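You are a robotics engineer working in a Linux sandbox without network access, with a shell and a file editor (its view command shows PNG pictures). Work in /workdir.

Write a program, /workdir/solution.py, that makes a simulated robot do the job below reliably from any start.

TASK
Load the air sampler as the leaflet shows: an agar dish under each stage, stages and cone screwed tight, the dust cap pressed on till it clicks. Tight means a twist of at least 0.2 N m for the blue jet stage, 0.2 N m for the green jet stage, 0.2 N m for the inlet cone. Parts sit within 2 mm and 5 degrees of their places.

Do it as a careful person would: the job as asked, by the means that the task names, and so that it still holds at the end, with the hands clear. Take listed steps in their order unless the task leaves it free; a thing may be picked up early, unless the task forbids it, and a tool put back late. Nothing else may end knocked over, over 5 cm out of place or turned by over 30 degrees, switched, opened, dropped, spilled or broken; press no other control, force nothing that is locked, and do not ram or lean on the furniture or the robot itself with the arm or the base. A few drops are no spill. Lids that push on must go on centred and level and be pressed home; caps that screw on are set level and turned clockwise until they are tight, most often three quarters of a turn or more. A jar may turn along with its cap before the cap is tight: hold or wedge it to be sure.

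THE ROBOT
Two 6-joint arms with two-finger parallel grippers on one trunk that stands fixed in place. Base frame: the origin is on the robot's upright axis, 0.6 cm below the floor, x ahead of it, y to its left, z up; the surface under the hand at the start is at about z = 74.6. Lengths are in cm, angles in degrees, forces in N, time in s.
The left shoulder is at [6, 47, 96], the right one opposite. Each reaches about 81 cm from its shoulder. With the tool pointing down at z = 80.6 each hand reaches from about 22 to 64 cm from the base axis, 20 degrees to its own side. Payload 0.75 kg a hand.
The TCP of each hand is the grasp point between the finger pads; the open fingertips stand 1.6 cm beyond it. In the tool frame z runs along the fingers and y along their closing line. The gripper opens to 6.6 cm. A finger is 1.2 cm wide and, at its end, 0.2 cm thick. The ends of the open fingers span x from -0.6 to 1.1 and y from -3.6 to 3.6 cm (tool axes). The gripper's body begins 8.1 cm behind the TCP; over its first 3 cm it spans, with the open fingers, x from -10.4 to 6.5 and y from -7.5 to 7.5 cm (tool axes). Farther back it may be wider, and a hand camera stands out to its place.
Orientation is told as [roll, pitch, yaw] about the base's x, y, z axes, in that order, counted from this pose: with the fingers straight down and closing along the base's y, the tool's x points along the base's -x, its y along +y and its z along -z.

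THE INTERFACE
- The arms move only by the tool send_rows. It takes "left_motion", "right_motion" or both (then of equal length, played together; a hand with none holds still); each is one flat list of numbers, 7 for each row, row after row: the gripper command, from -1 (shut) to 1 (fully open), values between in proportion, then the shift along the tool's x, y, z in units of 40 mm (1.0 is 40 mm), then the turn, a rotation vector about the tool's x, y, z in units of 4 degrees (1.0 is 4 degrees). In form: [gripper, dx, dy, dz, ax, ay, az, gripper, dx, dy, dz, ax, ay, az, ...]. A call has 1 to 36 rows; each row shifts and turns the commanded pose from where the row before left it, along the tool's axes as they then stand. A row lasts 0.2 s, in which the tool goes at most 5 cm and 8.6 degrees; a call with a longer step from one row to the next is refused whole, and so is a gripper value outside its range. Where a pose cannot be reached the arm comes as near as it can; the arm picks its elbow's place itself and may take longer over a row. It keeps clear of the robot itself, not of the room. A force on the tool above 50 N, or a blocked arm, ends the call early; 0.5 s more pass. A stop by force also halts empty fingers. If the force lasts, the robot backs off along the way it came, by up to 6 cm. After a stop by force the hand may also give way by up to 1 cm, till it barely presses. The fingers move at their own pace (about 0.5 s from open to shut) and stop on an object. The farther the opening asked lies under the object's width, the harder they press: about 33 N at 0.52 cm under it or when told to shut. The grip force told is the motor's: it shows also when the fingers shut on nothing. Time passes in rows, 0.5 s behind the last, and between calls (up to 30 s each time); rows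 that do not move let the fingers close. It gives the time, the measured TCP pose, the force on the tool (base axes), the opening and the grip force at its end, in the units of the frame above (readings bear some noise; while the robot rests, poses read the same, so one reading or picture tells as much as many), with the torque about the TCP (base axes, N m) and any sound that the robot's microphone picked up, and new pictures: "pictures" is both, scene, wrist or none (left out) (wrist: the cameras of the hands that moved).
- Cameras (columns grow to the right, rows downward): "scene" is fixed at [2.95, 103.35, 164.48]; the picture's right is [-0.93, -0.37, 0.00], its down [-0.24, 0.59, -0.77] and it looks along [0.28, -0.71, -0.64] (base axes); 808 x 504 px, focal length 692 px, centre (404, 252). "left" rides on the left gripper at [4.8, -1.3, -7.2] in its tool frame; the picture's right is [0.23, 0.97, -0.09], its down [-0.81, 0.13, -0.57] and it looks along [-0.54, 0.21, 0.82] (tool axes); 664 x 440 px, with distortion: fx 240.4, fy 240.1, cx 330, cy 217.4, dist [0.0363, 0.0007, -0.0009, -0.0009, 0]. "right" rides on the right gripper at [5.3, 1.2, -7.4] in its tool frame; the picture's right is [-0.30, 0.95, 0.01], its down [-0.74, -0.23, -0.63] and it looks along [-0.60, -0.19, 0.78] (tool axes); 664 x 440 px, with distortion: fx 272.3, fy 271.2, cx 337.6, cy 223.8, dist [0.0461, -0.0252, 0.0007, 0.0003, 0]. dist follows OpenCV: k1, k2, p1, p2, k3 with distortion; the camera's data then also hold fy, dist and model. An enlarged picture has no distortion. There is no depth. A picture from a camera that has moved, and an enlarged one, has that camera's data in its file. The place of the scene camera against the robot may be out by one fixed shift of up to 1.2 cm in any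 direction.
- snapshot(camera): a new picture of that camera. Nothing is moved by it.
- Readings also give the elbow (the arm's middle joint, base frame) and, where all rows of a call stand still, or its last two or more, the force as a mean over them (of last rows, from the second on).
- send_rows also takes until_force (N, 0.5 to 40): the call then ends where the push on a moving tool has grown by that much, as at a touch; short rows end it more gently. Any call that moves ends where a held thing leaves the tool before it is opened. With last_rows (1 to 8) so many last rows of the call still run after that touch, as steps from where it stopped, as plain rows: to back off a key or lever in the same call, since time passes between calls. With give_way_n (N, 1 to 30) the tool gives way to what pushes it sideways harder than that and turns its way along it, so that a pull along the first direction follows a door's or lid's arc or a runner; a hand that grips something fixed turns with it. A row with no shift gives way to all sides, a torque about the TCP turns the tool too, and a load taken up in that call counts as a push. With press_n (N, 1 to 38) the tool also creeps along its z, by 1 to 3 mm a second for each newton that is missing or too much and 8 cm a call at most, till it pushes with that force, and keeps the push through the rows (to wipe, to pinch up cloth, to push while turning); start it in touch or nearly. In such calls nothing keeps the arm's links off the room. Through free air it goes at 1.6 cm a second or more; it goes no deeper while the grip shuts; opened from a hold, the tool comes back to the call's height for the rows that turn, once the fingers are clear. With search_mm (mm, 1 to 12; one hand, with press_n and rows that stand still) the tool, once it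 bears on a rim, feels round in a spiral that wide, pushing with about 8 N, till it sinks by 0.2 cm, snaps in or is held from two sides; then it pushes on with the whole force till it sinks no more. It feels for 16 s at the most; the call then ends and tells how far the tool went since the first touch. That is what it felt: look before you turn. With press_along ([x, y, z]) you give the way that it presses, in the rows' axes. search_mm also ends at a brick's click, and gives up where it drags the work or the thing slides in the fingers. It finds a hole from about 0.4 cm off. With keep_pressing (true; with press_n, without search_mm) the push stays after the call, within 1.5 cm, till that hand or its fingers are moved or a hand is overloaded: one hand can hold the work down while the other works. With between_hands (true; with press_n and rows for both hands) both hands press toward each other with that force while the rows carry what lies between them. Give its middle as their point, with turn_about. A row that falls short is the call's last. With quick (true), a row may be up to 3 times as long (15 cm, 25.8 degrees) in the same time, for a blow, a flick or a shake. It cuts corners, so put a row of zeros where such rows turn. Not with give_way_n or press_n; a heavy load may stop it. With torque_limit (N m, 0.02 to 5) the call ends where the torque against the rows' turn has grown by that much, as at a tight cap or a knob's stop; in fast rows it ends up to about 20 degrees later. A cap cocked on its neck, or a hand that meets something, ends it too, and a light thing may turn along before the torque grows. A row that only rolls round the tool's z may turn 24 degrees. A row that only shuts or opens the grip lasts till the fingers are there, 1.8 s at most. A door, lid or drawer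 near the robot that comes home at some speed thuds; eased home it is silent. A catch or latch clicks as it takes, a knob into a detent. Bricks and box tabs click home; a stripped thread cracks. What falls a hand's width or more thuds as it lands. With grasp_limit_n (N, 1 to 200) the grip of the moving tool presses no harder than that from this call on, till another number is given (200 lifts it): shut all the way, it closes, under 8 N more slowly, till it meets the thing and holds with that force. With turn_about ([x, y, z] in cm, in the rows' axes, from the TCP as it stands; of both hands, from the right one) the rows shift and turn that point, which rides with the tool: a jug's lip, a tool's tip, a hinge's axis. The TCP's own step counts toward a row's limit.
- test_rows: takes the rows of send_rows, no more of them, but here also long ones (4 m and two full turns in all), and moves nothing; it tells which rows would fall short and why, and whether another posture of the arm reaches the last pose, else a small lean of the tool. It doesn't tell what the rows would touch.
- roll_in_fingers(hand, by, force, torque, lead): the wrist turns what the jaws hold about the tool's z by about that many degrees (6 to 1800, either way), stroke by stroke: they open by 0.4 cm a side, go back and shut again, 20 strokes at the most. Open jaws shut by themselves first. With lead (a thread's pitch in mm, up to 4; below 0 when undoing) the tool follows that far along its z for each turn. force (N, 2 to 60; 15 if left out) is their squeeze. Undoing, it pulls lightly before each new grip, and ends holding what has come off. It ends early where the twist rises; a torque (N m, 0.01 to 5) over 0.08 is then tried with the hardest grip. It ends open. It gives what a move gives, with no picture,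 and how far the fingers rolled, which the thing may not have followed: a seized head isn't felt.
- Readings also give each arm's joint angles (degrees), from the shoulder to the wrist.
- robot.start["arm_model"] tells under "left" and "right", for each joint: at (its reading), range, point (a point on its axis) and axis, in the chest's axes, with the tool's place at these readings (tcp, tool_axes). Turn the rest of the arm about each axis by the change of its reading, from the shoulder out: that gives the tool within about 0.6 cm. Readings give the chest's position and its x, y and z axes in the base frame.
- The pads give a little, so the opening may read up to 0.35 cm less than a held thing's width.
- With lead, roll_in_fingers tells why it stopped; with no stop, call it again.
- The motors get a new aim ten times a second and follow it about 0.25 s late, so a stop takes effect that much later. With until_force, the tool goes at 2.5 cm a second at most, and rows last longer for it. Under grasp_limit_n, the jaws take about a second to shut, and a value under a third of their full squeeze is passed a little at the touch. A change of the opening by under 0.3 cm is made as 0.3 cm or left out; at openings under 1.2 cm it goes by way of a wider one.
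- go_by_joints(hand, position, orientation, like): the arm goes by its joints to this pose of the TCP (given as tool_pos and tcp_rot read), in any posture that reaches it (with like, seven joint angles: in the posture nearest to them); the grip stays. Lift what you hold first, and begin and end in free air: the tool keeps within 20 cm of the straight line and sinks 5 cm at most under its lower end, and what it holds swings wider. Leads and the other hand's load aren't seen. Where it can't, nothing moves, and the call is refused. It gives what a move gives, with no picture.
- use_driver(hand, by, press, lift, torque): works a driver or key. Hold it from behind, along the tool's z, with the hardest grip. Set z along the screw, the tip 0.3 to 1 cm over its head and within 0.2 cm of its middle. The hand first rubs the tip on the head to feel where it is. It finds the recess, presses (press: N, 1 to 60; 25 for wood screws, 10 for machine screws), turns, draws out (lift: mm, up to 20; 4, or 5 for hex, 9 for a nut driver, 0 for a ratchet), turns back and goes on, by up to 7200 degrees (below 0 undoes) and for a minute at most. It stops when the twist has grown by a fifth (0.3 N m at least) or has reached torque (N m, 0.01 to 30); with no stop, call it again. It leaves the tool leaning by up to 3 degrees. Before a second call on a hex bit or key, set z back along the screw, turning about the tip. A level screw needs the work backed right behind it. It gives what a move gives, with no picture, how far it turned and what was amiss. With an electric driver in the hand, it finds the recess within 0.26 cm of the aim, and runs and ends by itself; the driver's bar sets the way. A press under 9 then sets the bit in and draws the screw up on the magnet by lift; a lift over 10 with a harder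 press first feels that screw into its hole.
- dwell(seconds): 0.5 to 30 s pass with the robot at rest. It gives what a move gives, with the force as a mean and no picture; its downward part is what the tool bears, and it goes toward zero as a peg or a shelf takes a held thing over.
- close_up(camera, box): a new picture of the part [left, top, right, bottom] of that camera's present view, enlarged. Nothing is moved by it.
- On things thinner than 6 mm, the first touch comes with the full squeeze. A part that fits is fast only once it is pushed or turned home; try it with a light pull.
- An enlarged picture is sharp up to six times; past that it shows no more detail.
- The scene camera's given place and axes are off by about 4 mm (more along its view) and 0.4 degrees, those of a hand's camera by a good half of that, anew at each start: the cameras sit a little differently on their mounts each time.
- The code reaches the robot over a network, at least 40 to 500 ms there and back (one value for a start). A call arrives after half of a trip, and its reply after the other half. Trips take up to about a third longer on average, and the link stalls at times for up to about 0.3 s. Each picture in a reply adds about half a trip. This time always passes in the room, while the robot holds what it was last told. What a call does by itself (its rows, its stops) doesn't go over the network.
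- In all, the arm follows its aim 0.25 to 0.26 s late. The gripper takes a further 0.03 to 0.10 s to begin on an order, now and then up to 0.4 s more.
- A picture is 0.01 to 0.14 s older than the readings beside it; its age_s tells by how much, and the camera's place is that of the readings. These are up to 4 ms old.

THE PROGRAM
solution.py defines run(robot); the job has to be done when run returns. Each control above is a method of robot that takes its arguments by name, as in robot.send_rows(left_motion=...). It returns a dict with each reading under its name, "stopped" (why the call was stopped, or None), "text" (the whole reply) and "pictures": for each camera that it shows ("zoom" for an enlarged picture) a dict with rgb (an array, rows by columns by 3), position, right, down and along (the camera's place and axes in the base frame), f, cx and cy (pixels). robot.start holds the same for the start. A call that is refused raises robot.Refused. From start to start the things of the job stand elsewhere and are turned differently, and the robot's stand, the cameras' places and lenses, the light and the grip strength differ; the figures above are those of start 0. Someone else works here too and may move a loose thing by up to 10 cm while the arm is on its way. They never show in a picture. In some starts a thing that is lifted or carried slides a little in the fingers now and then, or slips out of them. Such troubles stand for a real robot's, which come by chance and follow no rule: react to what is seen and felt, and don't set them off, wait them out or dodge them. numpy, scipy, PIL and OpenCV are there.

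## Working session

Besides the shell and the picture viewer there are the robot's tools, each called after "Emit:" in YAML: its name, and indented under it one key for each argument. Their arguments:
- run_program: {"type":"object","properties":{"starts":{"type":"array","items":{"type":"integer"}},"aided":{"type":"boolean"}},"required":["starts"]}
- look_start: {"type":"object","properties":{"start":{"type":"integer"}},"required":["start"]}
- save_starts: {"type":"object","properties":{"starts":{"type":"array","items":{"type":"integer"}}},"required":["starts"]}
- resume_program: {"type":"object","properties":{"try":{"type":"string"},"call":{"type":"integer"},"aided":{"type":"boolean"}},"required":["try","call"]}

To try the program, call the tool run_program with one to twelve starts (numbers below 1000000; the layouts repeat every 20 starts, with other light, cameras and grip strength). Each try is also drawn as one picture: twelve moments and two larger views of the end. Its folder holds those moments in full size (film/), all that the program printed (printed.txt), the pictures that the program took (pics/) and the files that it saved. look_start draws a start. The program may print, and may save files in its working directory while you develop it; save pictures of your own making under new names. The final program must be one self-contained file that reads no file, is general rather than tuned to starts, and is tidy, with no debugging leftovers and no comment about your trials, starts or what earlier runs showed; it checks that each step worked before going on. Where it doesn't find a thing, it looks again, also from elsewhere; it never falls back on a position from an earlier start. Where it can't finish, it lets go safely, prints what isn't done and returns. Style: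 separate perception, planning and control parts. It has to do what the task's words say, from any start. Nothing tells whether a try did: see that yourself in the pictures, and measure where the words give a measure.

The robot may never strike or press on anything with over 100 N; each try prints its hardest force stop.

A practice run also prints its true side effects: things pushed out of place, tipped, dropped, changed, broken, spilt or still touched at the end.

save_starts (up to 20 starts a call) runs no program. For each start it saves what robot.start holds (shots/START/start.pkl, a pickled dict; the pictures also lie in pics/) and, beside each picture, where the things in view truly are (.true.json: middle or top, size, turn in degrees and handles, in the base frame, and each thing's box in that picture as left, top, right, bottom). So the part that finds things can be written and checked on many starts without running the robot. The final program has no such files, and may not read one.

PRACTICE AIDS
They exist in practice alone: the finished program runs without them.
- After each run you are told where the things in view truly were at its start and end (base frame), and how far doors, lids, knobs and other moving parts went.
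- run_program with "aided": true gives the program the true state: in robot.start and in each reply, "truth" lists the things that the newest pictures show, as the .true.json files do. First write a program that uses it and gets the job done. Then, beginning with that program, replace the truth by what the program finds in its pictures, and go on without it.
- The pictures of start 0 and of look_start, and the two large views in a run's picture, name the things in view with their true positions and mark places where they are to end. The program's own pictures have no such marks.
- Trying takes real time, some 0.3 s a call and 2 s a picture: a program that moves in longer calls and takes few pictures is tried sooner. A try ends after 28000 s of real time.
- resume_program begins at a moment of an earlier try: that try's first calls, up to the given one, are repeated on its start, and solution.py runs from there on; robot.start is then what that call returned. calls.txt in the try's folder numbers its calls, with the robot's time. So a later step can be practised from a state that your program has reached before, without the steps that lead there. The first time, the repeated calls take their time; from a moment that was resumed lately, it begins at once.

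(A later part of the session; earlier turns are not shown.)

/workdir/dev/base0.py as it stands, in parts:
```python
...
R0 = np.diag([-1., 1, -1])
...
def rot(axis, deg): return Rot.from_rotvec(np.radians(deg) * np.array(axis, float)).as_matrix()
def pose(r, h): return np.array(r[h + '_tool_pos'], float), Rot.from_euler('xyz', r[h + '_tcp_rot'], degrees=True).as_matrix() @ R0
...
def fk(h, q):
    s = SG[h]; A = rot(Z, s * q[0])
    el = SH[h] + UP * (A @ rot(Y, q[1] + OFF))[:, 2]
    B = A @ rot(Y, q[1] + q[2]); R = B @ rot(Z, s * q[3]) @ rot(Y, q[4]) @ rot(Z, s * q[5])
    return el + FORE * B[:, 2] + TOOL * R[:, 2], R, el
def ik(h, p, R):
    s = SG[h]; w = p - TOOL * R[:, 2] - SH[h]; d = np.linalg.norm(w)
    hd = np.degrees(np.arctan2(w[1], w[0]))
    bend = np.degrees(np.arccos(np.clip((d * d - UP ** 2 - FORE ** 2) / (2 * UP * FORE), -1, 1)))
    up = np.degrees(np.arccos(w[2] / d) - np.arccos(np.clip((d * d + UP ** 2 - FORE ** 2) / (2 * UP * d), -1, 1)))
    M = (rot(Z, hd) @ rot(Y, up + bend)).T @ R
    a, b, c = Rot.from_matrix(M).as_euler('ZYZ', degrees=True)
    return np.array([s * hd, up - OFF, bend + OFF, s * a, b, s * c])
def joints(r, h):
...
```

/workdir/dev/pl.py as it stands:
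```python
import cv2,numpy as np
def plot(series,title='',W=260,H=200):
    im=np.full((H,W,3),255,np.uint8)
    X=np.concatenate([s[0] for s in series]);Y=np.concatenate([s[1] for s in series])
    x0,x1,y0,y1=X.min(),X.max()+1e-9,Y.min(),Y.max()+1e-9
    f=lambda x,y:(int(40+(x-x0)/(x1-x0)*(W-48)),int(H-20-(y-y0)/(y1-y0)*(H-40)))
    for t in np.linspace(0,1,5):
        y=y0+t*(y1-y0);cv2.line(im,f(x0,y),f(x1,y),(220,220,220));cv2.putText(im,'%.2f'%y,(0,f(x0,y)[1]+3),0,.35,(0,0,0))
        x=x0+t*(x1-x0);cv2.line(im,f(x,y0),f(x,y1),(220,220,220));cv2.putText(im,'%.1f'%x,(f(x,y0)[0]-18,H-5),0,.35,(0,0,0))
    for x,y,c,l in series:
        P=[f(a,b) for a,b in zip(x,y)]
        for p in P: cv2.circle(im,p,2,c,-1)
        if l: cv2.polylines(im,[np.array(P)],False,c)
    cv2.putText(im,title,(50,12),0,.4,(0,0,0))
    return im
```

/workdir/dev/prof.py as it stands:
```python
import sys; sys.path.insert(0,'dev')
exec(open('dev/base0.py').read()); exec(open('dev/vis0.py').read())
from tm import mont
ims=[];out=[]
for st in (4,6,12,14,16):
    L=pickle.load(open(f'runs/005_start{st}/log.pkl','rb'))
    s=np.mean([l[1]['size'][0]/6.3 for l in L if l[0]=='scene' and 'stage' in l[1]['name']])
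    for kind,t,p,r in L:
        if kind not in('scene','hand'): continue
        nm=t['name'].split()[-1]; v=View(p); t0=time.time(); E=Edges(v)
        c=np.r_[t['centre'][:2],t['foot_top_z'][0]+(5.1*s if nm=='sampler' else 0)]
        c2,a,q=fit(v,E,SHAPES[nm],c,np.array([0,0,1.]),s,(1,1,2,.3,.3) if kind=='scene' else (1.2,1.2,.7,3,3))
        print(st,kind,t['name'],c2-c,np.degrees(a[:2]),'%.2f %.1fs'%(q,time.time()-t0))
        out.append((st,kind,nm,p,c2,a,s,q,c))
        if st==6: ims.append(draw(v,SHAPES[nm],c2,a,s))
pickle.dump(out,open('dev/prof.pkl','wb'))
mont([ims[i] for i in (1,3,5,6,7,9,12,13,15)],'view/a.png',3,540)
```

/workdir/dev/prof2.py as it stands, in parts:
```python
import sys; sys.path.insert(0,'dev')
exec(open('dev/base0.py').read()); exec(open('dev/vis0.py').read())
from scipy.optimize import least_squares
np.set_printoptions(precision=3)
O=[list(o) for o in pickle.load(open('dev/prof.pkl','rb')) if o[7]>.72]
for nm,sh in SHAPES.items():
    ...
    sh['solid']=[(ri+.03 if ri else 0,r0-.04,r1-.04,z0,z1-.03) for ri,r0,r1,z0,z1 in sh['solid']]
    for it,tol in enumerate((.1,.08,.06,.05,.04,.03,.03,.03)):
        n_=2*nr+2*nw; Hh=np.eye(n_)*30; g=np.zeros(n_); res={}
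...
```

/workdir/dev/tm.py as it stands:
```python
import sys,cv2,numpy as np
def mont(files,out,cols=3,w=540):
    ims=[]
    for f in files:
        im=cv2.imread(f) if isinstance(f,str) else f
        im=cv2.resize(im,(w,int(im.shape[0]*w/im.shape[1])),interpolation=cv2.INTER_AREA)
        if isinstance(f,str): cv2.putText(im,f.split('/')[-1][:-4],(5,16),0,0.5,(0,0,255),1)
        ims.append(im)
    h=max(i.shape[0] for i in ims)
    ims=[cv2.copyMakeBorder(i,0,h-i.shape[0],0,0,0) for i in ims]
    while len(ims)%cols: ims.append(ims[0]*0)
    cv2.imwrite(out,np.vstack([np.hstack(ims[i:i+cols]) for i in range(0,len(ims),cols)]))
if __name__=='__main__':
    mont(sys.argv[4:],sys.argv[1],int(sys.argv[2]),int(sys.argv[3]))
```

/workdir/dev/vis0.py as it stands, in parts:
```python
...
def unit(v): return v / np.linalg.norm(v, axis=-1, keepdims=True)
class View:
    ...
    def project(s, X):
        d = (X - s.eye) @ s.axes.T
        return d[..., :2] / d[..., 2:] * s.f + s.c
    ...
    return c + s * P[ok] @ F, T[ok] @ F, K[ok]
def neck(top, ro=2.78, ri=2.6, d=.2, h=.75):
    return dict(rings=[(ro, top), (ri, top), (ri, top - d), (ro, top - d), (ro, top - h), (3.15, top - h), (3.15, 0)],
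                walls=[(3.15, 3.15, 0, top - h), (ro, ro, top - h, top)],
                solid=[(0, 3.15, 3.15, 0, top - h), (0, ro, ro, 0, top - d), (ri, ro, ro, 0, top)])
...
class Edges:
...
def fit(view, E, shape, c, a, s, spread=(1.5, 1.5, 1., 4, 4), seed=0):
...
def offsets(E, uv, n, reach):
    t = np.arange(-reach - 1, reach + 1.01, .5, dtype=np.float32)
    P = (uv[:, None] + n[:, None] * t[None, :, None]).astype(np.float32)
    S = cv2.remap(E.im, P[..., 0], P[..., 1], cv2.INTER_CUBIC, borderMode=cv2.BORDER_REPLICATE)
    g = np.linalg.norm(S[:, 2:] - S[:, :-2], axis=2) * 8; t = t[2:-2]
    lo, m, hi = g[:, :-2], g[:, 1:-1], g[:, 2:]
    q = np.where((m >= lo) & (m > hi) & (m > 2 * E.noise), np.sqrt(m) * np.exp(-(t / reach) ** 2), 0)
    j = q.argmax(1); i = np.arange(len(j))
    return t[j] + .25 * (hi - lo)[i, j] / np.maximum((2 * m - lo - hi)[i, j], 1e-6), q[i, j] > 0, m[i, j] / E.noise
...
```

View /workdir/view/a.png

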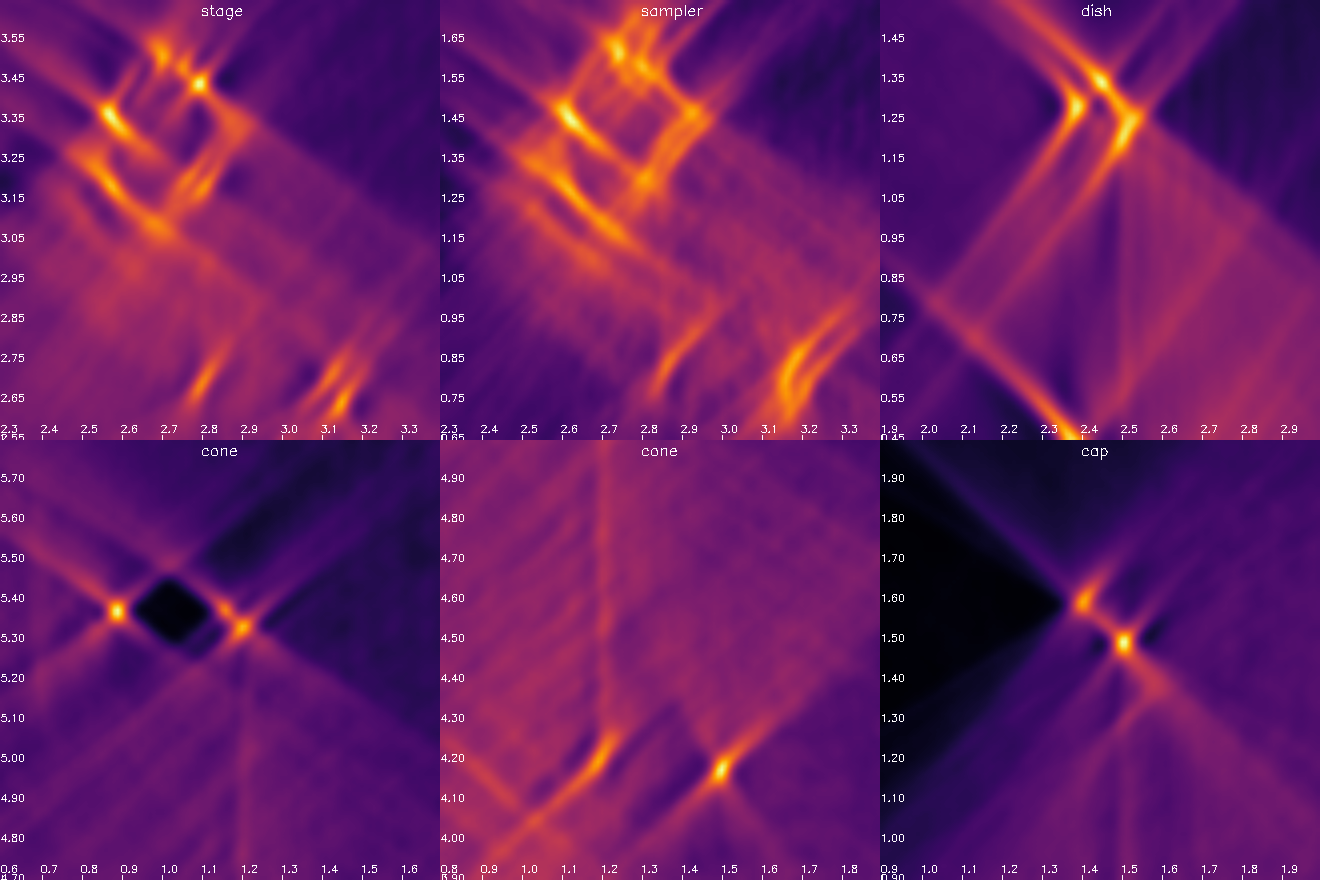

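```bash
cd /workdir; python3 - <<'EOF'
s=open('dev/vis0.py').read()
a=s.index('def neck(');b=s.index('NB = 12')
s=s[:a]+'''def neck(t):
    return dict(rings=[(2.71, t), (2.79, t - .04), (2.57, t - .14), (2.57, t - .3), (2.8, t - .31), (2.8, t - .8), (3.12, t - .8), (3.16, t - .85), (3.15, 0)],
                walls=[(3.16, 3.16, 0, t - .8), (2.8, 2.8, t - .8, t)],
                solid=[(0, 3.13, 3.13, 0, t - .8), (0, 2.79, 2.79, 0, t - .3), (2.57, 2.79, 2.79, 0, t - .14), (2.66, 2.78, 2.78, 0, t)])
SHAPES = dict(stage=neck(3.5), sampler=neck(1.6),
    dish=dict(rings=[(2.49, 1.28), (2.39, 1.28), (2.38, .45), (2.5, 0)], walls=[(2.5, 2.5, 0, 1.3)], solid=[(0, 2.5, 2.5, 0, .45), (2.38, 2.5, 2.5, 0, 1.3)]),
    cone=dict(rings=[(1.16, 5.39), (1.2, 5.35), (.89, 5.39), (1.2, 4.19), (1.5, 4.19), (3.16, 2.57), (3.15, 0)], walls=[(3.16, 3.16, 0, 2.57), (3.16, 1.5, 2.57, 4.19), (1.2, 1.2, 4.2, 5.35)],
              solid=[(0, 3.16, 3.16, 0, 2.6), (0, 3.22, 1.5, 2.5, 4.19), (0, 1.19, 1.19, 0, 5.38)]),
    cap=dict(rings=[(1.4, 1.59), (1.5, 1.49), (1.49, 0)], walls=[(1.5, 1.5, 0, 1.5)], solid=[(0, 1.5, 1.5, 0, 1.5), (0, 1.4, 1.4, 0, 1.6)]))
'''+s[b:]
s=s.replace("np.sqrt(m) * np.exp(-(t / reach) ** 2)","np.minimum(m / E.noise, 12) ** .5 * np.exp(-2 * (t / reach) ** 2)")
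open('dev/vis0.py','w').write(s)
s=open('dev/prof2.py').read()
s=s.replace("(.1,.08,.06,.05,.04,.03,.03,.03)","(.035,.03,.03,.025,.025)").replace("o[7]>.72","o[7]>.8")
open('dev/prof2.py','w').write(s)
EOF
sed -i 's/(5.1\*s if/(5.0*s if/' dev/prof.py; python3 dev/prof.py | grep -E 'hand' ; python3 dev/prof2.py
```

```text
4 hand red agar dish [-0.03 -0.09 -0.82] [-0.58 -2.88] 0.92 0.1s
4 hand brown agar dish [ 0.26 -0.09 -0.15] [ 0.43 -0.97] 0.93 0.1s
4 hand yellow agar dish [ 0.01 -0.31 -0.83] [ 0.08 -2.7 ] 0.90 0.1s
4 hand blue jet stage [ 1.37  0.88 -0.99] [ 3.15 -7.27] 0.61 0.2s
4 hand green jet stage [ 0.28  0.3  -0.19] [-0.24 -1.44] 0.94 0.2s
4 hand inlet cone [ 0.33  0.21 -0.12] [ 0.29 -1.27] 0.95 0.1s
4 hand orange dust cap [ 0.2   0.49 -0.03] [ 0.34 -1.76] 0.90 0.1s
4 hand sampler [-0.56 -0.65  0.68] [ 0.4 -1.8] 0.93 0.2s
6 hand red agar dish [ 0.02  0.28 -0.82] [3.35 0.67] 0.75 0.1s
6 hand brown agar dish [-0.11  0.21 -0.65] [2.56 0.33] 0.93 0.1s
6 hand yellow agar dish [-0.12  0.34 -0.67] [2.5  0.15] 0.89 0.1s
6 hand blue jet stage [ 0.22  0.8  -0.77] [ 1.12 -0.77] 0.92 0.2s
6 hand green jet stage [ 0.14  0.75 -0.73] [ 1.19 -0.71] 0.93 0.2s
6 hand inlet cone [-0.29  0.39  0.17] [ 0.21 -1.04] 0.93 0.1s
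6 hand orange dust cap [-0.43  0.3   0.24] [ 0.27 -0.99] 0.95 0.1s
6 hand sampler [-0.94  1.42  0.18] [ 1.46 -0.29] 0.95 0.2s
12 hand brown agar dish [-0.22  0.59  0.05] [ 1.24 -0.42] 0.94 0.1s
12 hand yellow agar dish [-0.36  0.45  0.05] [ 1.36 -0.07] 0.93 0.1s
12 hand red agar dish [-0.55  0.47  1.06] [ 0.63 -1.78] 0.94 0.1s
12 hand blue jet stage [-0.27  0.36  0.92] [-1.43 -2.27] 0.96 0.2s
12 hand green jet stage [-0.03  0.05  0.94] [-2.41 -1.16] 0.96 0.2s
12 hand inlet cone [-0.28  0.37  1.  ] [-1.33 -2.17] 0.93 0.1s
12 hand orange dust cap [-0.15  0.23  0.94] [-2.16 -1.59] 0.95 0.1s
12 hand sampler [-0.79  2.99  1.9 ] [-1.16 -2.46] 0.81 0.2s
14 hand red agar dish [ 0.26  0.   -0.1 ] [1.69 1.39] 0.93 0.1s
14 hand yellow agar dish [0.24 0.33 0.03] [-0.66  2.63] 0.86 0.1s
14 hand brown agar dish [ 0.23 -0.11 -0.11] [1.91 1.43] 0.94 0.1s
14 hand blue jet stage [ 0.07  0.55 -0.01] [-2.53  0.96] 0.94 0.2s
14 hand green jet stage [0.09 0.51 0.04] [-2.3   0.94] 0.96 0.2s
14 hand orange dust cap [ 0.21 -0.08 -0.12] [0.6  2.48] 0.96 0.1s
14 hand sampler [-1.42 -1.46 -0.17] [-9.17 -2.35] 0.65 0.2s
16 hand red agar dish [-0.18 -0.31  0.12] [-1.96 -1.41] 0.90 0.1s
16 hand yellow agar dish [-0.08 -0.15  0.13] [-1.63 -2.27] 0.92 0.1s
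16 hand brown agar dish [-0.09 -0.08  0.14] [-1.1  -2.76] 0.94 0.1s
16 hand blue jet stage [ 0.01 -0.71 -0.43] [ 1.71 -2.54] 0.94 0.2s
16 hand green jet stage [ 0.22 -0.89 -0.46] [ 2.22 -1.79] 0.94 0.2s
16 hand inlet cone [ 0.44 -1.02 -0.53] [ 2.77 -0.74] 0.96 0.1s
16 hand orange dust cap [-0.03 -0.27  0.1 ] [-2.84 -1.23] 0.96 0.1s
16 hand sampler [0.05 1.84 0.99] [-3.18 -1.06] 0.97 0.2s
stage 18 0.9335625153190915
  ring [2.716 3.528] [  0.882  45.004 170.   ]
  ring [2.811 3.461] [  0.945  54.314 176.   ]
  ring [2.583 3.384] [  0.944  40.764 162.   ]
  ring [2.581 3.211] [  0.937  40.948 115.556]
  ring [2.822 3.2  ] [  0.785  22.948 138.111]
  ring [2.812 2.705] [ 0.95  14.78  95.333]
  ring [3.133 2.719] [  0.846  45.274 138.5  ]
  ring [3.164 2.658] [  0.938  51.134 138.222]
  ring [ 3.146 -0.   ] [  0.849  31.944 104.111]
  wall [3.16 3.16 0.   2.7 ] [ 0.913 43.952 80.   ]
  wall [2.809 2.809 2.7   3.5  ] [ 0.955 30.897 22.   ]
sampler 6 0.9124914836134724
  ring [2.708 1.618] [  0.901  24.831 170.   ]
  ring [2.809 1.563] [  0.906  24.644 176.   ]
  ring [2.577 1.475] [  0.935  30.905 161.   ]
  ring [2.578 1.293] [  0.903  24.953 112.333]
  ring [2.82  1.304] [  0.782  33.578 134.   ]
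  ring [2.813 0.807] [ 0.871 13.846 93.333]
  ring [3.114 0.801] [  0.902  23.759 130.667]
  ring [3.165 0.766] [  0.874  20.254 134.667]
  ring [ 3.161 -0.   ] [  0.847   8.416 103.333]
  wall [3.16 3.16 0.   0.8 ] [ 0.806  8.591 24.   ]
  wall [2.808 2.808 0.8   1.6  ] [ 0.833 26.339 24.   ]
dish 23 0.9250129652232033
  ring [2.477 1.257] [  0.757  50.585 155.   ]
  ring [2.372 1.264] [  0.93   40.554 149.   ]
  ring [2.365 0.397] [  0.933  36.996 148.   ]
  ring [2.506 0.   ] [ 0.95  62.492 86.174]
  wall [2.5 2.5 0.  1.3] [ 0.993 61.204 38.   ]
cone 7 0.9520854162615303
  ring [1.161 5.387] [ 0.849 36.378 72.   ]
  ring [1.205 5.344] [ 0.916 44.515 75.   ]
  ring [0.891 5.384] [ 1.    92.589 55.   ]
  ring [1.199 4.215] [ 0.916 28.039 44.857]
  ring [1.502 4.184] [ 0.983 31.501 67.286]
  ring [3.156 2.572] [  0.967  44.562 167.571]
  ring [ 3.151 -0.   ] [  0.883  14.297 100.286]
  wall [3.16 3.16 0.   2.57] [ 0.855 13.937 76.   ]
  wall [3.156 1.487 2.57  4.19 ] [ 0.931 18.223 52.   ]
  wall [1.201 1.201 4.2   5.35 ] [ 0.933 48.972 34.   ]
cap 9 0.9624437923781058
  ring [1.404 1.591] [ 0.885 31.888 88.   ]
  ring [1.507 1.49 ] [ 0.987 58.584 94.   ]
  ring [1.485 0.   ] [ 0.909 49.11  52.667]
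  wall [1.5 1.5 0.  1.5] [ 0.962 53.7   44.   ]
4 4 [-0.016 -0.275  0.764] [ 0.063 -0.962 -0.213] s 0.9414633705082036 [1.006 1.003 0.999] 0.04812422862155172
   tilt ('dis', [0.2, 0.2]) ('sta', [0.0, -0.1]) ('con', [0.1, -0.0]) ('cap', [0.2, -0.3])
6 5 [ 0.102  1.384 -0.208] [ 1.563 -0.452  0.428] s 1.069544233505399 [0.995 1.009 1.001] 0.38449203399247267
   tilt ('dis', [1.6, -0.4]) ('dis', [2.4, 0.8]) ('sta', [1.4, -0.2]) ('sta', [1.4, -0.2]) ('cap', [1.5, 0.2])
12 7 [0.432 0.169 0.199] [-0.226  0.673 -0.231] s 1.0027160676426239 [1.006 1.003 1.001] 0.0535880491277585
   tilt ('dis', [0.0, -0.2]) ('dis', [0.0, -0.1]) ('dis', [0.1, -0.2]) ('sta', [-0.0, -0.0]) ('sta', [-0.1, 0.0]) ('con', [-0.1, 0.1]) ('cap', [0.0, 0.3])
   sampler [ 45.421 -11.762  79.001] 73.0
14 3 [-0.381  0.57   0.035] [-0.189  0.458 -0.823] s 1.0253847190131922 [1.005 1.006 1.006] 0.041157470784442464
   tilt ('dis', [0.0, 0.1]) ('sta', [-0.1, -0.1]) ('sta', [-0.0, -0.0])
16 6 [ 0.524 -0.111  0.435] [-0.125  0.249 -0.108] s 1.0198454243519999 [1.008 1.004 1.004] 0.03821595936240385
   tilt ('dis', [-0.1, -0.2]) ('dis', [0.1, -0.4]) ('sta', [-0.1, 0.0]) ('sta', [-0.1, 0.0]) ('con', [-0.1, 0.0]) ('cap', [0.1, 0.1])
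   sampler [48.302  4.864 80.205] 74.1
```

```bash
cd /workdir; cat > dev/fing.py <<'EOF'
import sys; sys.path.insert(0,'dev')
exec(open('dev/base0.py').read()); exec(open('dev/vis0.py').read())
from tm import mont
from scipy.optimize import least_squares
np.set_printoptions(precision=3)
D=[]
for st in (4,6,12,14,16):
    for kind,h,p,r in pickle.load(open(f'runs/005_start{st}/log.pkl','rb')):
        if kind!='fhand': continue
        if st==6: print(h,r[h+'_gripper_width'])
        if r[h+'_gripper_width']<1: continue
        v=View(p);P,R=pose(r,h);v.eye=R.T@(v.eye-P);v.axes=v.axes@R;E=Edges(v);E.dist=None
        D.append((len(D)//2,v,E,r[h+'_gripper_width']))
def lines(x,w):
    y0,t,a1,b1,a2,b2,sl,xa=x[:8];P=[];T=[]
    for sg in (1,-1):
        m=np.array([1,sg,1]);A=np.array([xa,w/2+y0,1.6+sl])*m;B=np.array([-.6,w/2+y0,1.6])*m;C=A+[0,sg*t,0]
        for U,V,n in ((A,B,12),(B,B+2.5*np.array([a1,b1,-1])*m,16),(C,C+2.5*np.array([a2,b2,-1])*m,16)):
            P.append(U+np.linspace(.12,.88,n)[:,None]*(V-U));T.append(np.tile(unit(V-U),(n,1)))
    return np.vstack(P),np.vstack(T)
x=np.r_[.1,.15,-.3,0,.45,.35,0,.6,np.zeros(30)]
for reach in (30,20,12,8,5,4,3):
    obs=[]
    for i,v,E,w in D:
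        P,T=lines(x,w);P=P+x[8+3*i:11+3*i];uv=v.project(P);t=unit(v.project(P+.01*T)-uv);n=np.c_[-t[:,1],t[:,0]]
        tt=np.arange(-reach,reach+.1,.25,dtype=np.float32);Q=(uv[:,None]+n[:,None]*tt[None,:,None]).astype(np.float32)
        S=cv2.remap(E.im,Q[...,0],Q[...,1],cv2.INTER_CUBIC,borderMode=1).sum(2);g=abs(S[:,4:]-S[:,:-4])
        obs.append((uv+n*tt[2:-2][g.argmax(1)][:,None],n))
    def f(x): return np.concatenate([((v.project(lines(x,w)[0]+x[8+3*i:11+3*i])-o)*n).sum(1) for (i,v,E,w),(o,n) in zip(D,obs)]+[x[8:]])
    r=least_squares(f,x,loss='cauchy',f_scale=max(.5,reach/8));x=r.x;print(np.median(abs(r.fun)),x[:8])
print(x[8:].reshape(-1,3),x[8:].reshape(-1,3).mean(0))
ims=[]
for i,v,E,w in D[4:8]:
    im=((v.rgb[:,:,::-1]/255.)**.5*255).astype(np.uint8).copy()
    for u in v.project(lines(x,w)[0]+x[8+3*i:11+3*i]): cv2.circle(im,tuple((u*16).astype(int).tolist()),16,(0,0,255),-1,cv2.LINE_AA,4)
    ims.append(im)
mont(ims[:3],'view/a.png',3,560)
EOF
python3 dev/fing.py
```

```text
left 6.59
left 3.29
left 0.0
right 6.59
right 3.29
right 0.0
0.9562526797012824 [ 0.005  0.871 -0.415  0.115  0.205  0.607  0.338  0.275]
0.5553185897132961 [-0.015 -0.54  -0.364  0.104  0.073  0.938  0.037  0.488]
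0.48888244263471625 [-0.015  0.828 -0.368  0.104  0.298  0.113 -0.025  0.203]
0.4116355994183283 [-0.018  0.522 -0.371  0.106  0.247  0.291 -0.01   0.285]
0.3687723064889591 [-0.016  0.309 -0.37   0.104  0.208  0.418 -0.005  0.347]
0.3392368026199914 [-0.016  0.269 -0.369  0.104  0.201  0.443 -0.006  0.358]
0.299124225114475 [-0.016  0.259 -0.368  0.104  0.2    0.447 -0.007  0.361]
[[ 0.404 -0.006  0.395]
 [ 0.348 -0.041  0.124]
 [ 0.392 -0.209  0.22 ]
 [ 0.612  0.281 -0.329]
 [ 0.739 -0.106 -0.156]
 [ 0.6    0.273 -0.431]
 [ 0.24  -0.311  0.131]
 [ 0.335  0.079  0.101]
 [ 0.765  0.163 -0.182]
 [ 0.472 -0.095 -0.09 ]] [ 0.491  0.003 -0.022]
```

View /workdir/view/a.png

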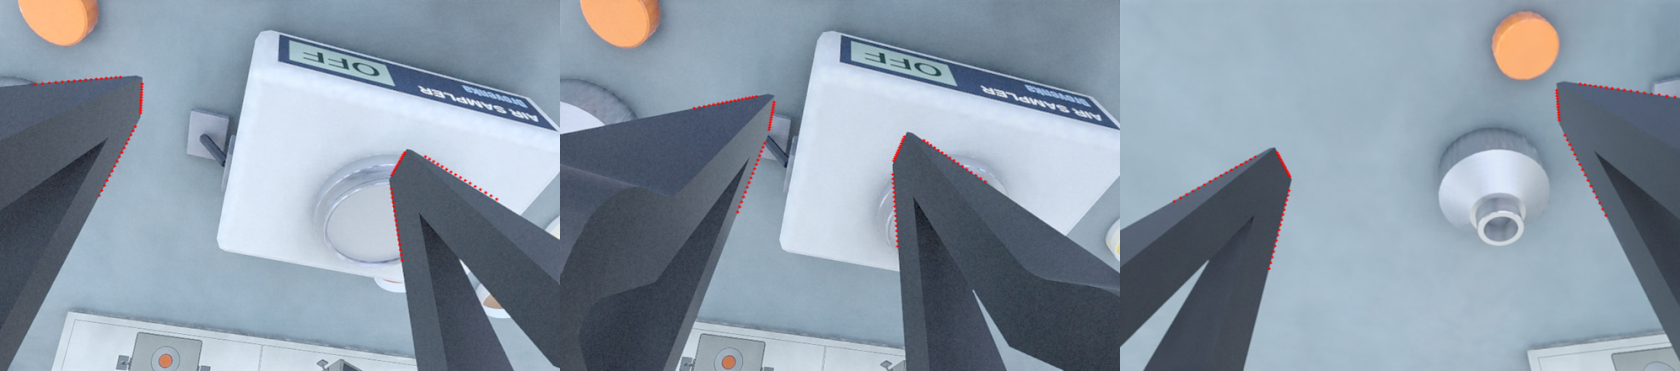

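```bash
cd /workdir; python3 - <<'EOF'
s=open('dev/fing.py').read()
a=s.index('def lines');b=s.index('for reach')
s=s[:a]+'''def lines(x,w,eye):
    y0,t,a1,b1,a2,b2,sl,xa=x[:8];P=[];T=[]
    for sg in (1,-1):
        m=np.array([1,sg,1]);A=np.array([xa,w/2+y0,1.6+sl])*m;B=np.array([-.1,w/2+y0,1.6])*m;C=A+[0,sg*t,0]
        L=[(A,B,12),(B,B+2.5*np.array([a1,b1,-1])*m,16),(A,A+2.5*np.array([a2,b1,-1])*m,16),(C,C+2.5*np.array([a2,b2,-1])*m,16)]
        for U,V,n in L:
            P.append(U+np.linspace(.12,.88,n)[:,None]*(V-U));T.append(np.tile(unit(V-U),(n,1)))
    return np.vstack(P),np.vstack(T)
x=np.r_[-.016,.1,-.368,0.104,.2,.42,0,1.1,(np.array([[ 0.404,-0.006,0.395],[0.348,-0.041,0.124],[0.392,-0.209,0.22],[0.612,0.281,-0.329],[0.739,-0.106,-0.156],[0.6,0.273,-0.431],[0.24,-0.311,0.131],[0.335,0.079,0.101],[0.765,0.163,-0.182],[0.472,-0.095,-0.09]])-[.5,0,0]).ravel()]
'''+s[b:]
s=s.replace('lines(x,w)','lines(x,w,v.eye)').replace('(30,20,12,8,5,4,3)','()').replace("mont(ims[:3],'view/a.png',3,560)","mont([cv2.resize(i[50:330,30:630],None,fx=2.5,fy=2.5,interpolation=cv2.INTER_CUBIC) for i in (ims[0],ims[2])],'view/a.png',1,1400)").replace("16,(0,0,255)","8,(0,0,255)")
open('dev/fing.py','w').write(s)
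EOF
python3 dev/fing.py >/dev/null
```

```text
(no output)
```

View /workdir/view/a.png

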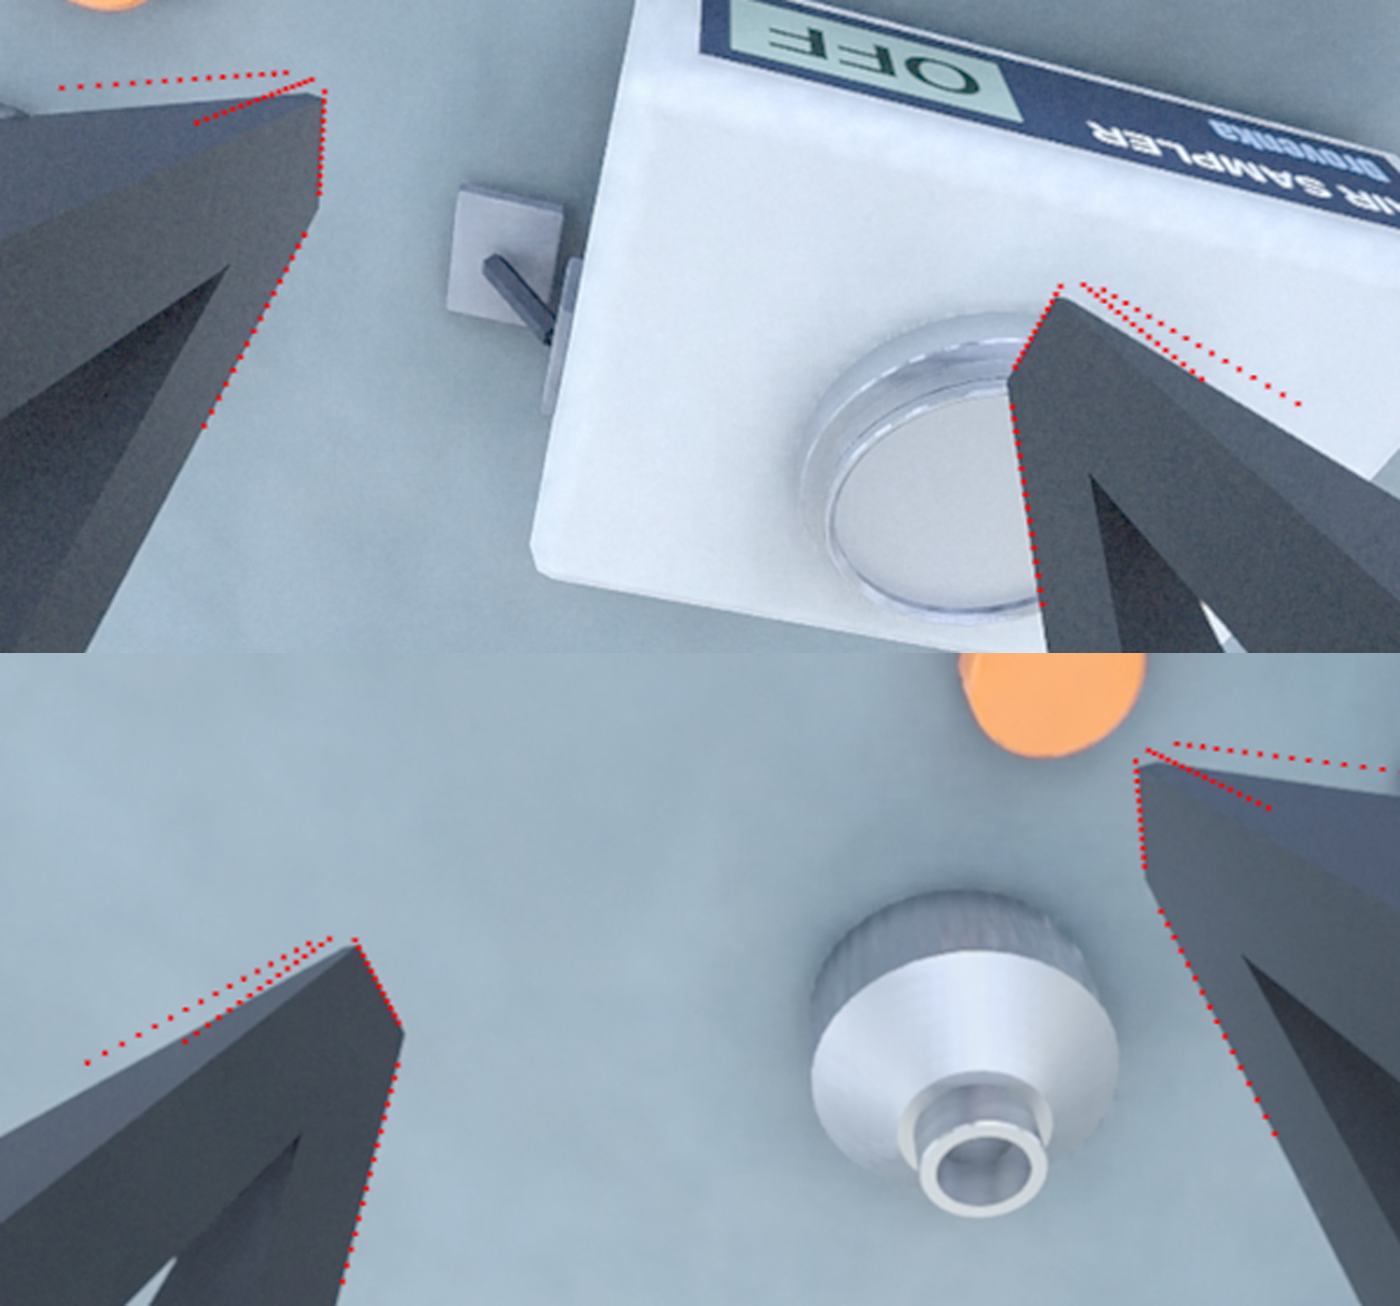

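```bash
cd /workdir; python3 - <<'EOF'
s=open('dev/fing.py').read()
s=s.replace(",(A,A+2.5*np.array([a2,b1,-1])*m,16)","").replace("-.016,.1,-.368,0.104,.2,.42,0,1.1","-.016,.1,-.368,0.104,.16,.36,0,.88").replace("for reach in ():","for reach in (10,8,6,4,3,3):")
s=s.replace("print(x[8:].reshape","print(r.fun[:88*20].reshape(20,88)[::2][:,[5,14,26,30,42,49,58,70,74,86]].round(1));print(x[8:].reshape")
s=s.replace("+[x[8:]])","+[x[8:],[100*(x[1]-.1)]])")
open('dev/fing.py','w').write(s)
EOF
python3 dev/fing.py | tail -28
```

```text
right 3.29
right 0.0
0.475916337770424 [-0.016  0.29  -0.37   0.106  0.228  0.341 -0.007  0.844]
0.43028678633780326 [-0.017  0.255 -0.37   0.105  0.204  0.43  -0.008  0.867]
0.38871145766671034 [-0.017  0.251 -0.369  0.104  0.198  0.451 -0.008  0.865]
0.36834785309479284 [-0.017  0.256 -0.369  0.104  0.2    0.446 -0.006  0.861]
0.3046677082999813 [-0.017  0.255 -0.367  0.103  0.199  0.447 -0.007  0.863]
0.3247148043569354 [-0.016  0.256 -0.367  0.103  0.2    0.448 -0.012  0.863]
[[ 0.3  0.   0.3  0.  -0.   0.2  0.5 -0.  -0.   0. ]
 [ 0.3  0.3  0.3  0.2  0.7 -0.   0.3  0.3  0.3  0.6]
 [-0.3 -1.1 -1.3 -1.8 -2.3  0.  -0.  -0.3 -0.3 -0.2]
 [ 0.2  0.2  0.   0.3 -0.5  0.4 -0.2 -0.2 -0.7 -0.7]
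 [-0.  -0.2 -0.4 -0.7 -0.9  0.5 -0.5 -0.5 -1.8 -2.5]
 [ 0.3  0.6  0.1  0.9  0.9  0.4  0.3  0.3  0.2 -0. ]
 [-0.   0.   0.   0.8  0.5  0.3 -0.8 -0.8 -2.5 -2.5]
 [ 0.2 -1.  -0.   0.2  0.4  0.3  0.7  0.5  0.8  0.8]
 [ 0.  -0.7 -1.2 -1.2 -1.7  0.4 -0.3 -0.6 -2.3 -2.5]
 [-2.3 -1.8 -2.   0.5  0.5 -1.2 -1.2 -1.2  0.5  0.2]]
[[-0.097 -0.006  0.396]
 [-0.152 -0.042  0.126]
 [-0.108 -0.209  0.221]
 [ 0.114  0.281 -0.33 ]
 [ 0.239 -0.107 -0.154]
 [ 0.1    0.272 -0.43 ]
 [-0.259 -0.312  0.132]
 [-0.166  0.08   0.102]
 [ 0.266  0.163 -0.181]
 [-0.032 -0.096 -0.08 ]] [-0.01   0.002 -0.02 ]
```

```bash
cd /workdir; python3 - <<'EOF'
s=open('dev/fing.py').read()
s=s.replace("for reach in (10,8,6,4,3,3):","x=np.r_[x,np.zeros(30)];x[:8]=[-0.016,0.256,-0.367,0.103,0.2,0.448,0,0.863]\ndef tr(x,i,P): return Rot.from_rotvec(np.radians(x[38+3*i:41+3*i])).apply(P-[.4,0,1.6])+[.4,0,1.6]+x[8+3*i:11+3*i]\nfor reach in (8,6,5,5,4):")
s=s.replace("P=P+x[8+3*i:11+3*i]","P=tr(x,i,P)").replace("lines(x,w,v.eye)[0]+x[8+3*i:11+3*i]","tr(x,i,lines(x,w,v.eye)[0])").replace(",[100*(x[1]-.1)]]","]")
s=s.replace("print(x[8:].reshape(-1,3),x[8:].reshape(-1,3).mean(0))","print(np.c_[x[8:38].reshape(-1,3),x[38:].reshape(-1,3)])").replace("D[4:8]","D[16:20]")
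open('dev/fing.py','w').write(s)
EOF
python3 dev/fing.py | tail -22
```

```text
0.24962734712360007 [-0.008  0.182 -0.353  0.097  0.204  0.433 -0.001  0.889]
0.24443497976517814 [-0.008  0.191 -0.355  0.097  0.205  0.432 -0.003  0.885]
[[-0.  -0.   0.2  0.  -0.  -0.2  0.2  0.2 -1.   0.3]
 [-0.   0.5  0.8 -0.2 -0.2  0.   0.1  0.8  0.5  0.5]
 [-0.  -0.2 -0.4 -0.4 -0.9 -0.   0.   0.   0.2  0.6]
 [-0.  -0.3  0.1  0.1 -0.   0.2 -0.2  0.  -0.5 -0.2]
 [ 0.3  0.3 -0.2 -0.  -0.3  0.3  0.3 -0.5 -0.2  0.7]
 [ 0.   0.   1.  -0.   0.1  0.2  0.1  0.8 -0.4 -0.4]
 [ 0.  -0.  -0.3  0.   0.4  0.  -0.1 -0.1 -1.8 -2. ]
 [ 0.3 -1.   0.2  0.  -0.   0.1  0.3  0.5  0.2  0.2]
 [ 0.2  0.  -0.2 -0.2 -0.1 -0.2  0.1  0.2 -0.  -0. ]
 [-0.  -0.5 -1.5  0.5 -0.3 -0.4 -0.2 -1.5 -0.1 -0.6]]
[[-0.115 -0.001  0.43  -0.463 -0.099 -0.152]
 [-0.153 -0.054  0.112 -0.775 -0.198 -0.597]
 [-0.131 -0.201  0.246  0.041  0.013  0.381]
 [ 0.109  0.277 -0.309 -0.187  0.117 -0.112]
 [ 0.242 -0.095 -0.137  0.412  0.157  0.603]
 [ 0.094  0.257 -0.416 -0.812  0.128 -0.641]
 [-0.262 -0.307  0.157  0.03  -0.058  0.227]
 [-0.174  0.071  0.109 -0.448 -0.088 -0.533]
 [ 0.262  0.177 -0.154  0.17   0.066  0.694]
 [-0.061 -0.117 -0.022  1.192  0.075  0.339]]
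```

View /workdir/view/a.png

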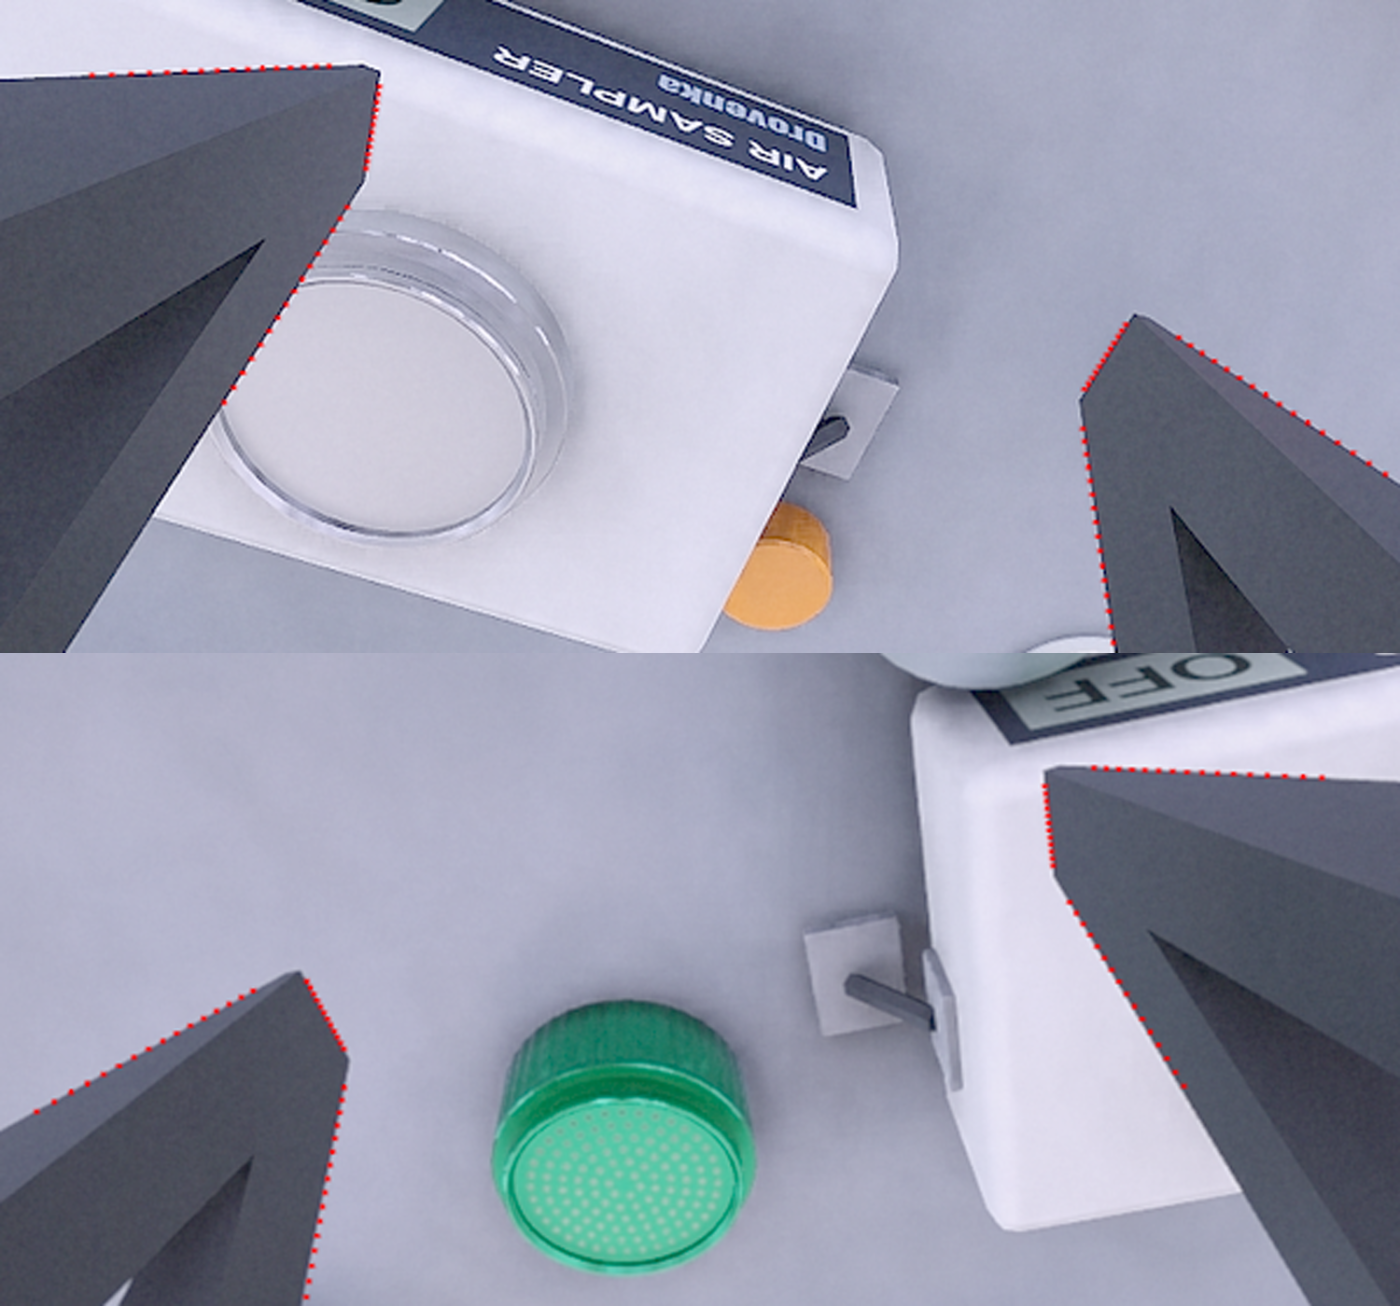

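```bash
cd /workdir; cat > dev/an2.py <<'EOF'
import sys; sys.path.insert(0,'dev')
exec(open('dev/base0.py').read()); exec(open('dev/vis0.py').read())
from pl import *
L=pickle.load(open('runs/004_start1/log.pkl','rb'))
def jac(h,q):
    p,R,_=fk(h,q);J=[]
    for j in range(6):
        d=np.zeros(6);d[j]=.01;P,Q,_=fk(h,q+d);J.append(np.r_[(P-p)/100,Rot.from_matrix(Q@R.T).as_rotvec()]/np.radians(.01))
    return np.array(J).T
rows=[]
st=pickle.load(open('shots/1/start.pkl','rb'))
for h in ('left','right'):
  for hyp in (0,1):
    E=[l for l in L if l[0]==h and l[1]!='pic']
    p0,Rm=pose(st,h); D=R0@Rm.T if hyp else np.eye(3)
    C=np.array([ik(h,p0+D@(fk(h,l[2])[0]-p0),D@fk(h,l[2])[1]) for l in E]); Q=np.array([joints(l[3],h)[0] for l in E])
    T=np.array([-jac(h,q).T@np.r_[l[3][h+'_wrist_force'],l[3][h+'_ft_torque']] for q,l in zip(Q,E)])
    print(h,hyp,[np.polyfit(T[:,j],(C-Q)[:,j],1).round(2) for j in range(6)])
    if not hyp: rows.append(np.hstack([plot([((C-Q)[:,j],T[:,j],(255,0,0),0)],f'{h} {j} tau vs cmd-q') for j in range(6)]))
cv2.imwrite('view/a.png',np.vstack(rows))
c=None
for i,l in enumerate(L):
    if l[1]!='pic': continue
    v=View(l[3]);E=Edges(v)
    c,a,q=max((fit(v,E,SHAPES['sampler'],np.array([49.5,2.5,80.5]) if c is None else c,np.array([0,0,1.]),1.062,(1,1,.7,3,3),seed=k) for k in range(2)),key=lambda o:o[2])
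    Hd=rot(Z,45)
    print(joints(L[i-1][3],'left')[0],Hd@(c-[50,2,80]),np.degrees((Hd@a)[:2]),'%.2f'%q)
EOF
python3 dev/an2.py
```

```text
left 0 [array([0.21, 0.05]), array([ 0.23, -0.79]), array([0.11, 0.18]), array([ 0.52, -0.05]), array([-0.03, -0.3 ]), array([1.65, 0.02])]
left 1 [array([0.21, 0.03]), array([ 0.24, -0.79]), array([ 0.11, -0.17]), array([ 0.5 , -0.01]), array([-0.04, -0.72]), array([1.64, 0.1 ])]
right 0 [array([0.23, 0.03]), array([0.37, 0.03]), array([ 0.15, -0.02]), array([ 0.76, -0.87]), array([-0.06, -0.02]), array([1.36, 0.63])]
right 1 [array([0.23, 0.04]), array([0.39, 0.33]), array([0.15, 0.08]), array([ 0.85, -0.24]), array([-0.07, -1.29]), array([1.12, 0.21])]
[44.74 42.   63.2   0.3  49.5  -0.18] [-1.15  0.46 -0.34] [2.25 0.24] 0.95
[44.75 42.41 63.18  0.74 49.72 -0.13] [-1.14  0.45 -0.34] [2.28 0.22] 0.96
[44.97 42.79 63.25  0.73 49.69  0.64] [-1.15  0.45 -0.4 ] [2.44 0.21] 0.88
[44.94 42.97 63.2   0.62 49.95  0.57] [-1.15  0.46 -0.35] [2.35 0.14] 0.85
[44.95 42.97 63.2   0.21 49.86  0.1 ] [-1.13  0.45 -0.35] [2.36 0.19] 0.86
[44.88 42.96 63.19  0.11 49.57  0.  ] [-1.11  0.45 -0.36] [2.29 0.2 ] 0.89
[44.73 43.   63.14 -0.32 49.55 -0.26] [-1.11  0.47 -0.34] [2.3  0.16] 0.89
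[44.68 42.94 63.44 -0.51 49.15 -0.31] [-1.09  0.46 -0.37] [2.3  0.15] 0.90
[44.49 42.95 63.7  -0.64 48.88 -0.88] [-1.09  0.45 -0.35] [2.29 0.19] 0.88
[44.22 42.57 63.81 -0.85 48.83 -1.31] [-1.09  0.44 -0.37] [2.27 0.2 ] 0.95
[44.23 41.95 64.14 -1.21 48.49 -1.33] [-1.1   0.43 -0.37] [2.31 0.31] 0.96
[44.03 41.52 64.53 -1.45 48.21 -1.61] [-1.13  0.44 -0.37] [2.24 0.24] 0.96
[43.82 40.98 65.01 -1.71 47.71 -1.89] [-1.11  0.42 -0.38] [2.19 0.33] 0.95
[43.81 40.96 65.19 -1.69 47.8  -1.91] [-1.13  0.43 -0.39] [2.32 0.3 ] 0.95
[43.98 40.95 65.19 -1.59 47.94 -1.67] [-1.13  0.43 -0.37] [2.31 0.32] 0.95
[44.14 41.   64.27 -1.37 48.8  -0.98] [-1.08  0.43 -0.36] [2.08 0.38] 0.95
[44.19 40.99 64.28 -0.98 48.57 -0.89] [-1.14  0.45 -0.35] [2.24 0.34] 0.95
[44.36 41.02 64.25 -0.69 48.73 -0.73] [-1.16  0.45 -0.34] [2.28 0.24] 0.95
[44.47 41.3  63.84 -0.38 49.28 -0.5 ] [-1.15  0.43 -0.34] [2.28 0.33] 0.95
[44.56 41.61 63.67 -0.27 49.55 -0.4 ] [-1.15  0.46 -0.34] [2.2  0.29] 0.94
[44.74 42.2  63.45 -0.04 49.77  0.13] [-1.1   0.47 -0.35] [2.28 0.26] 0.94
```

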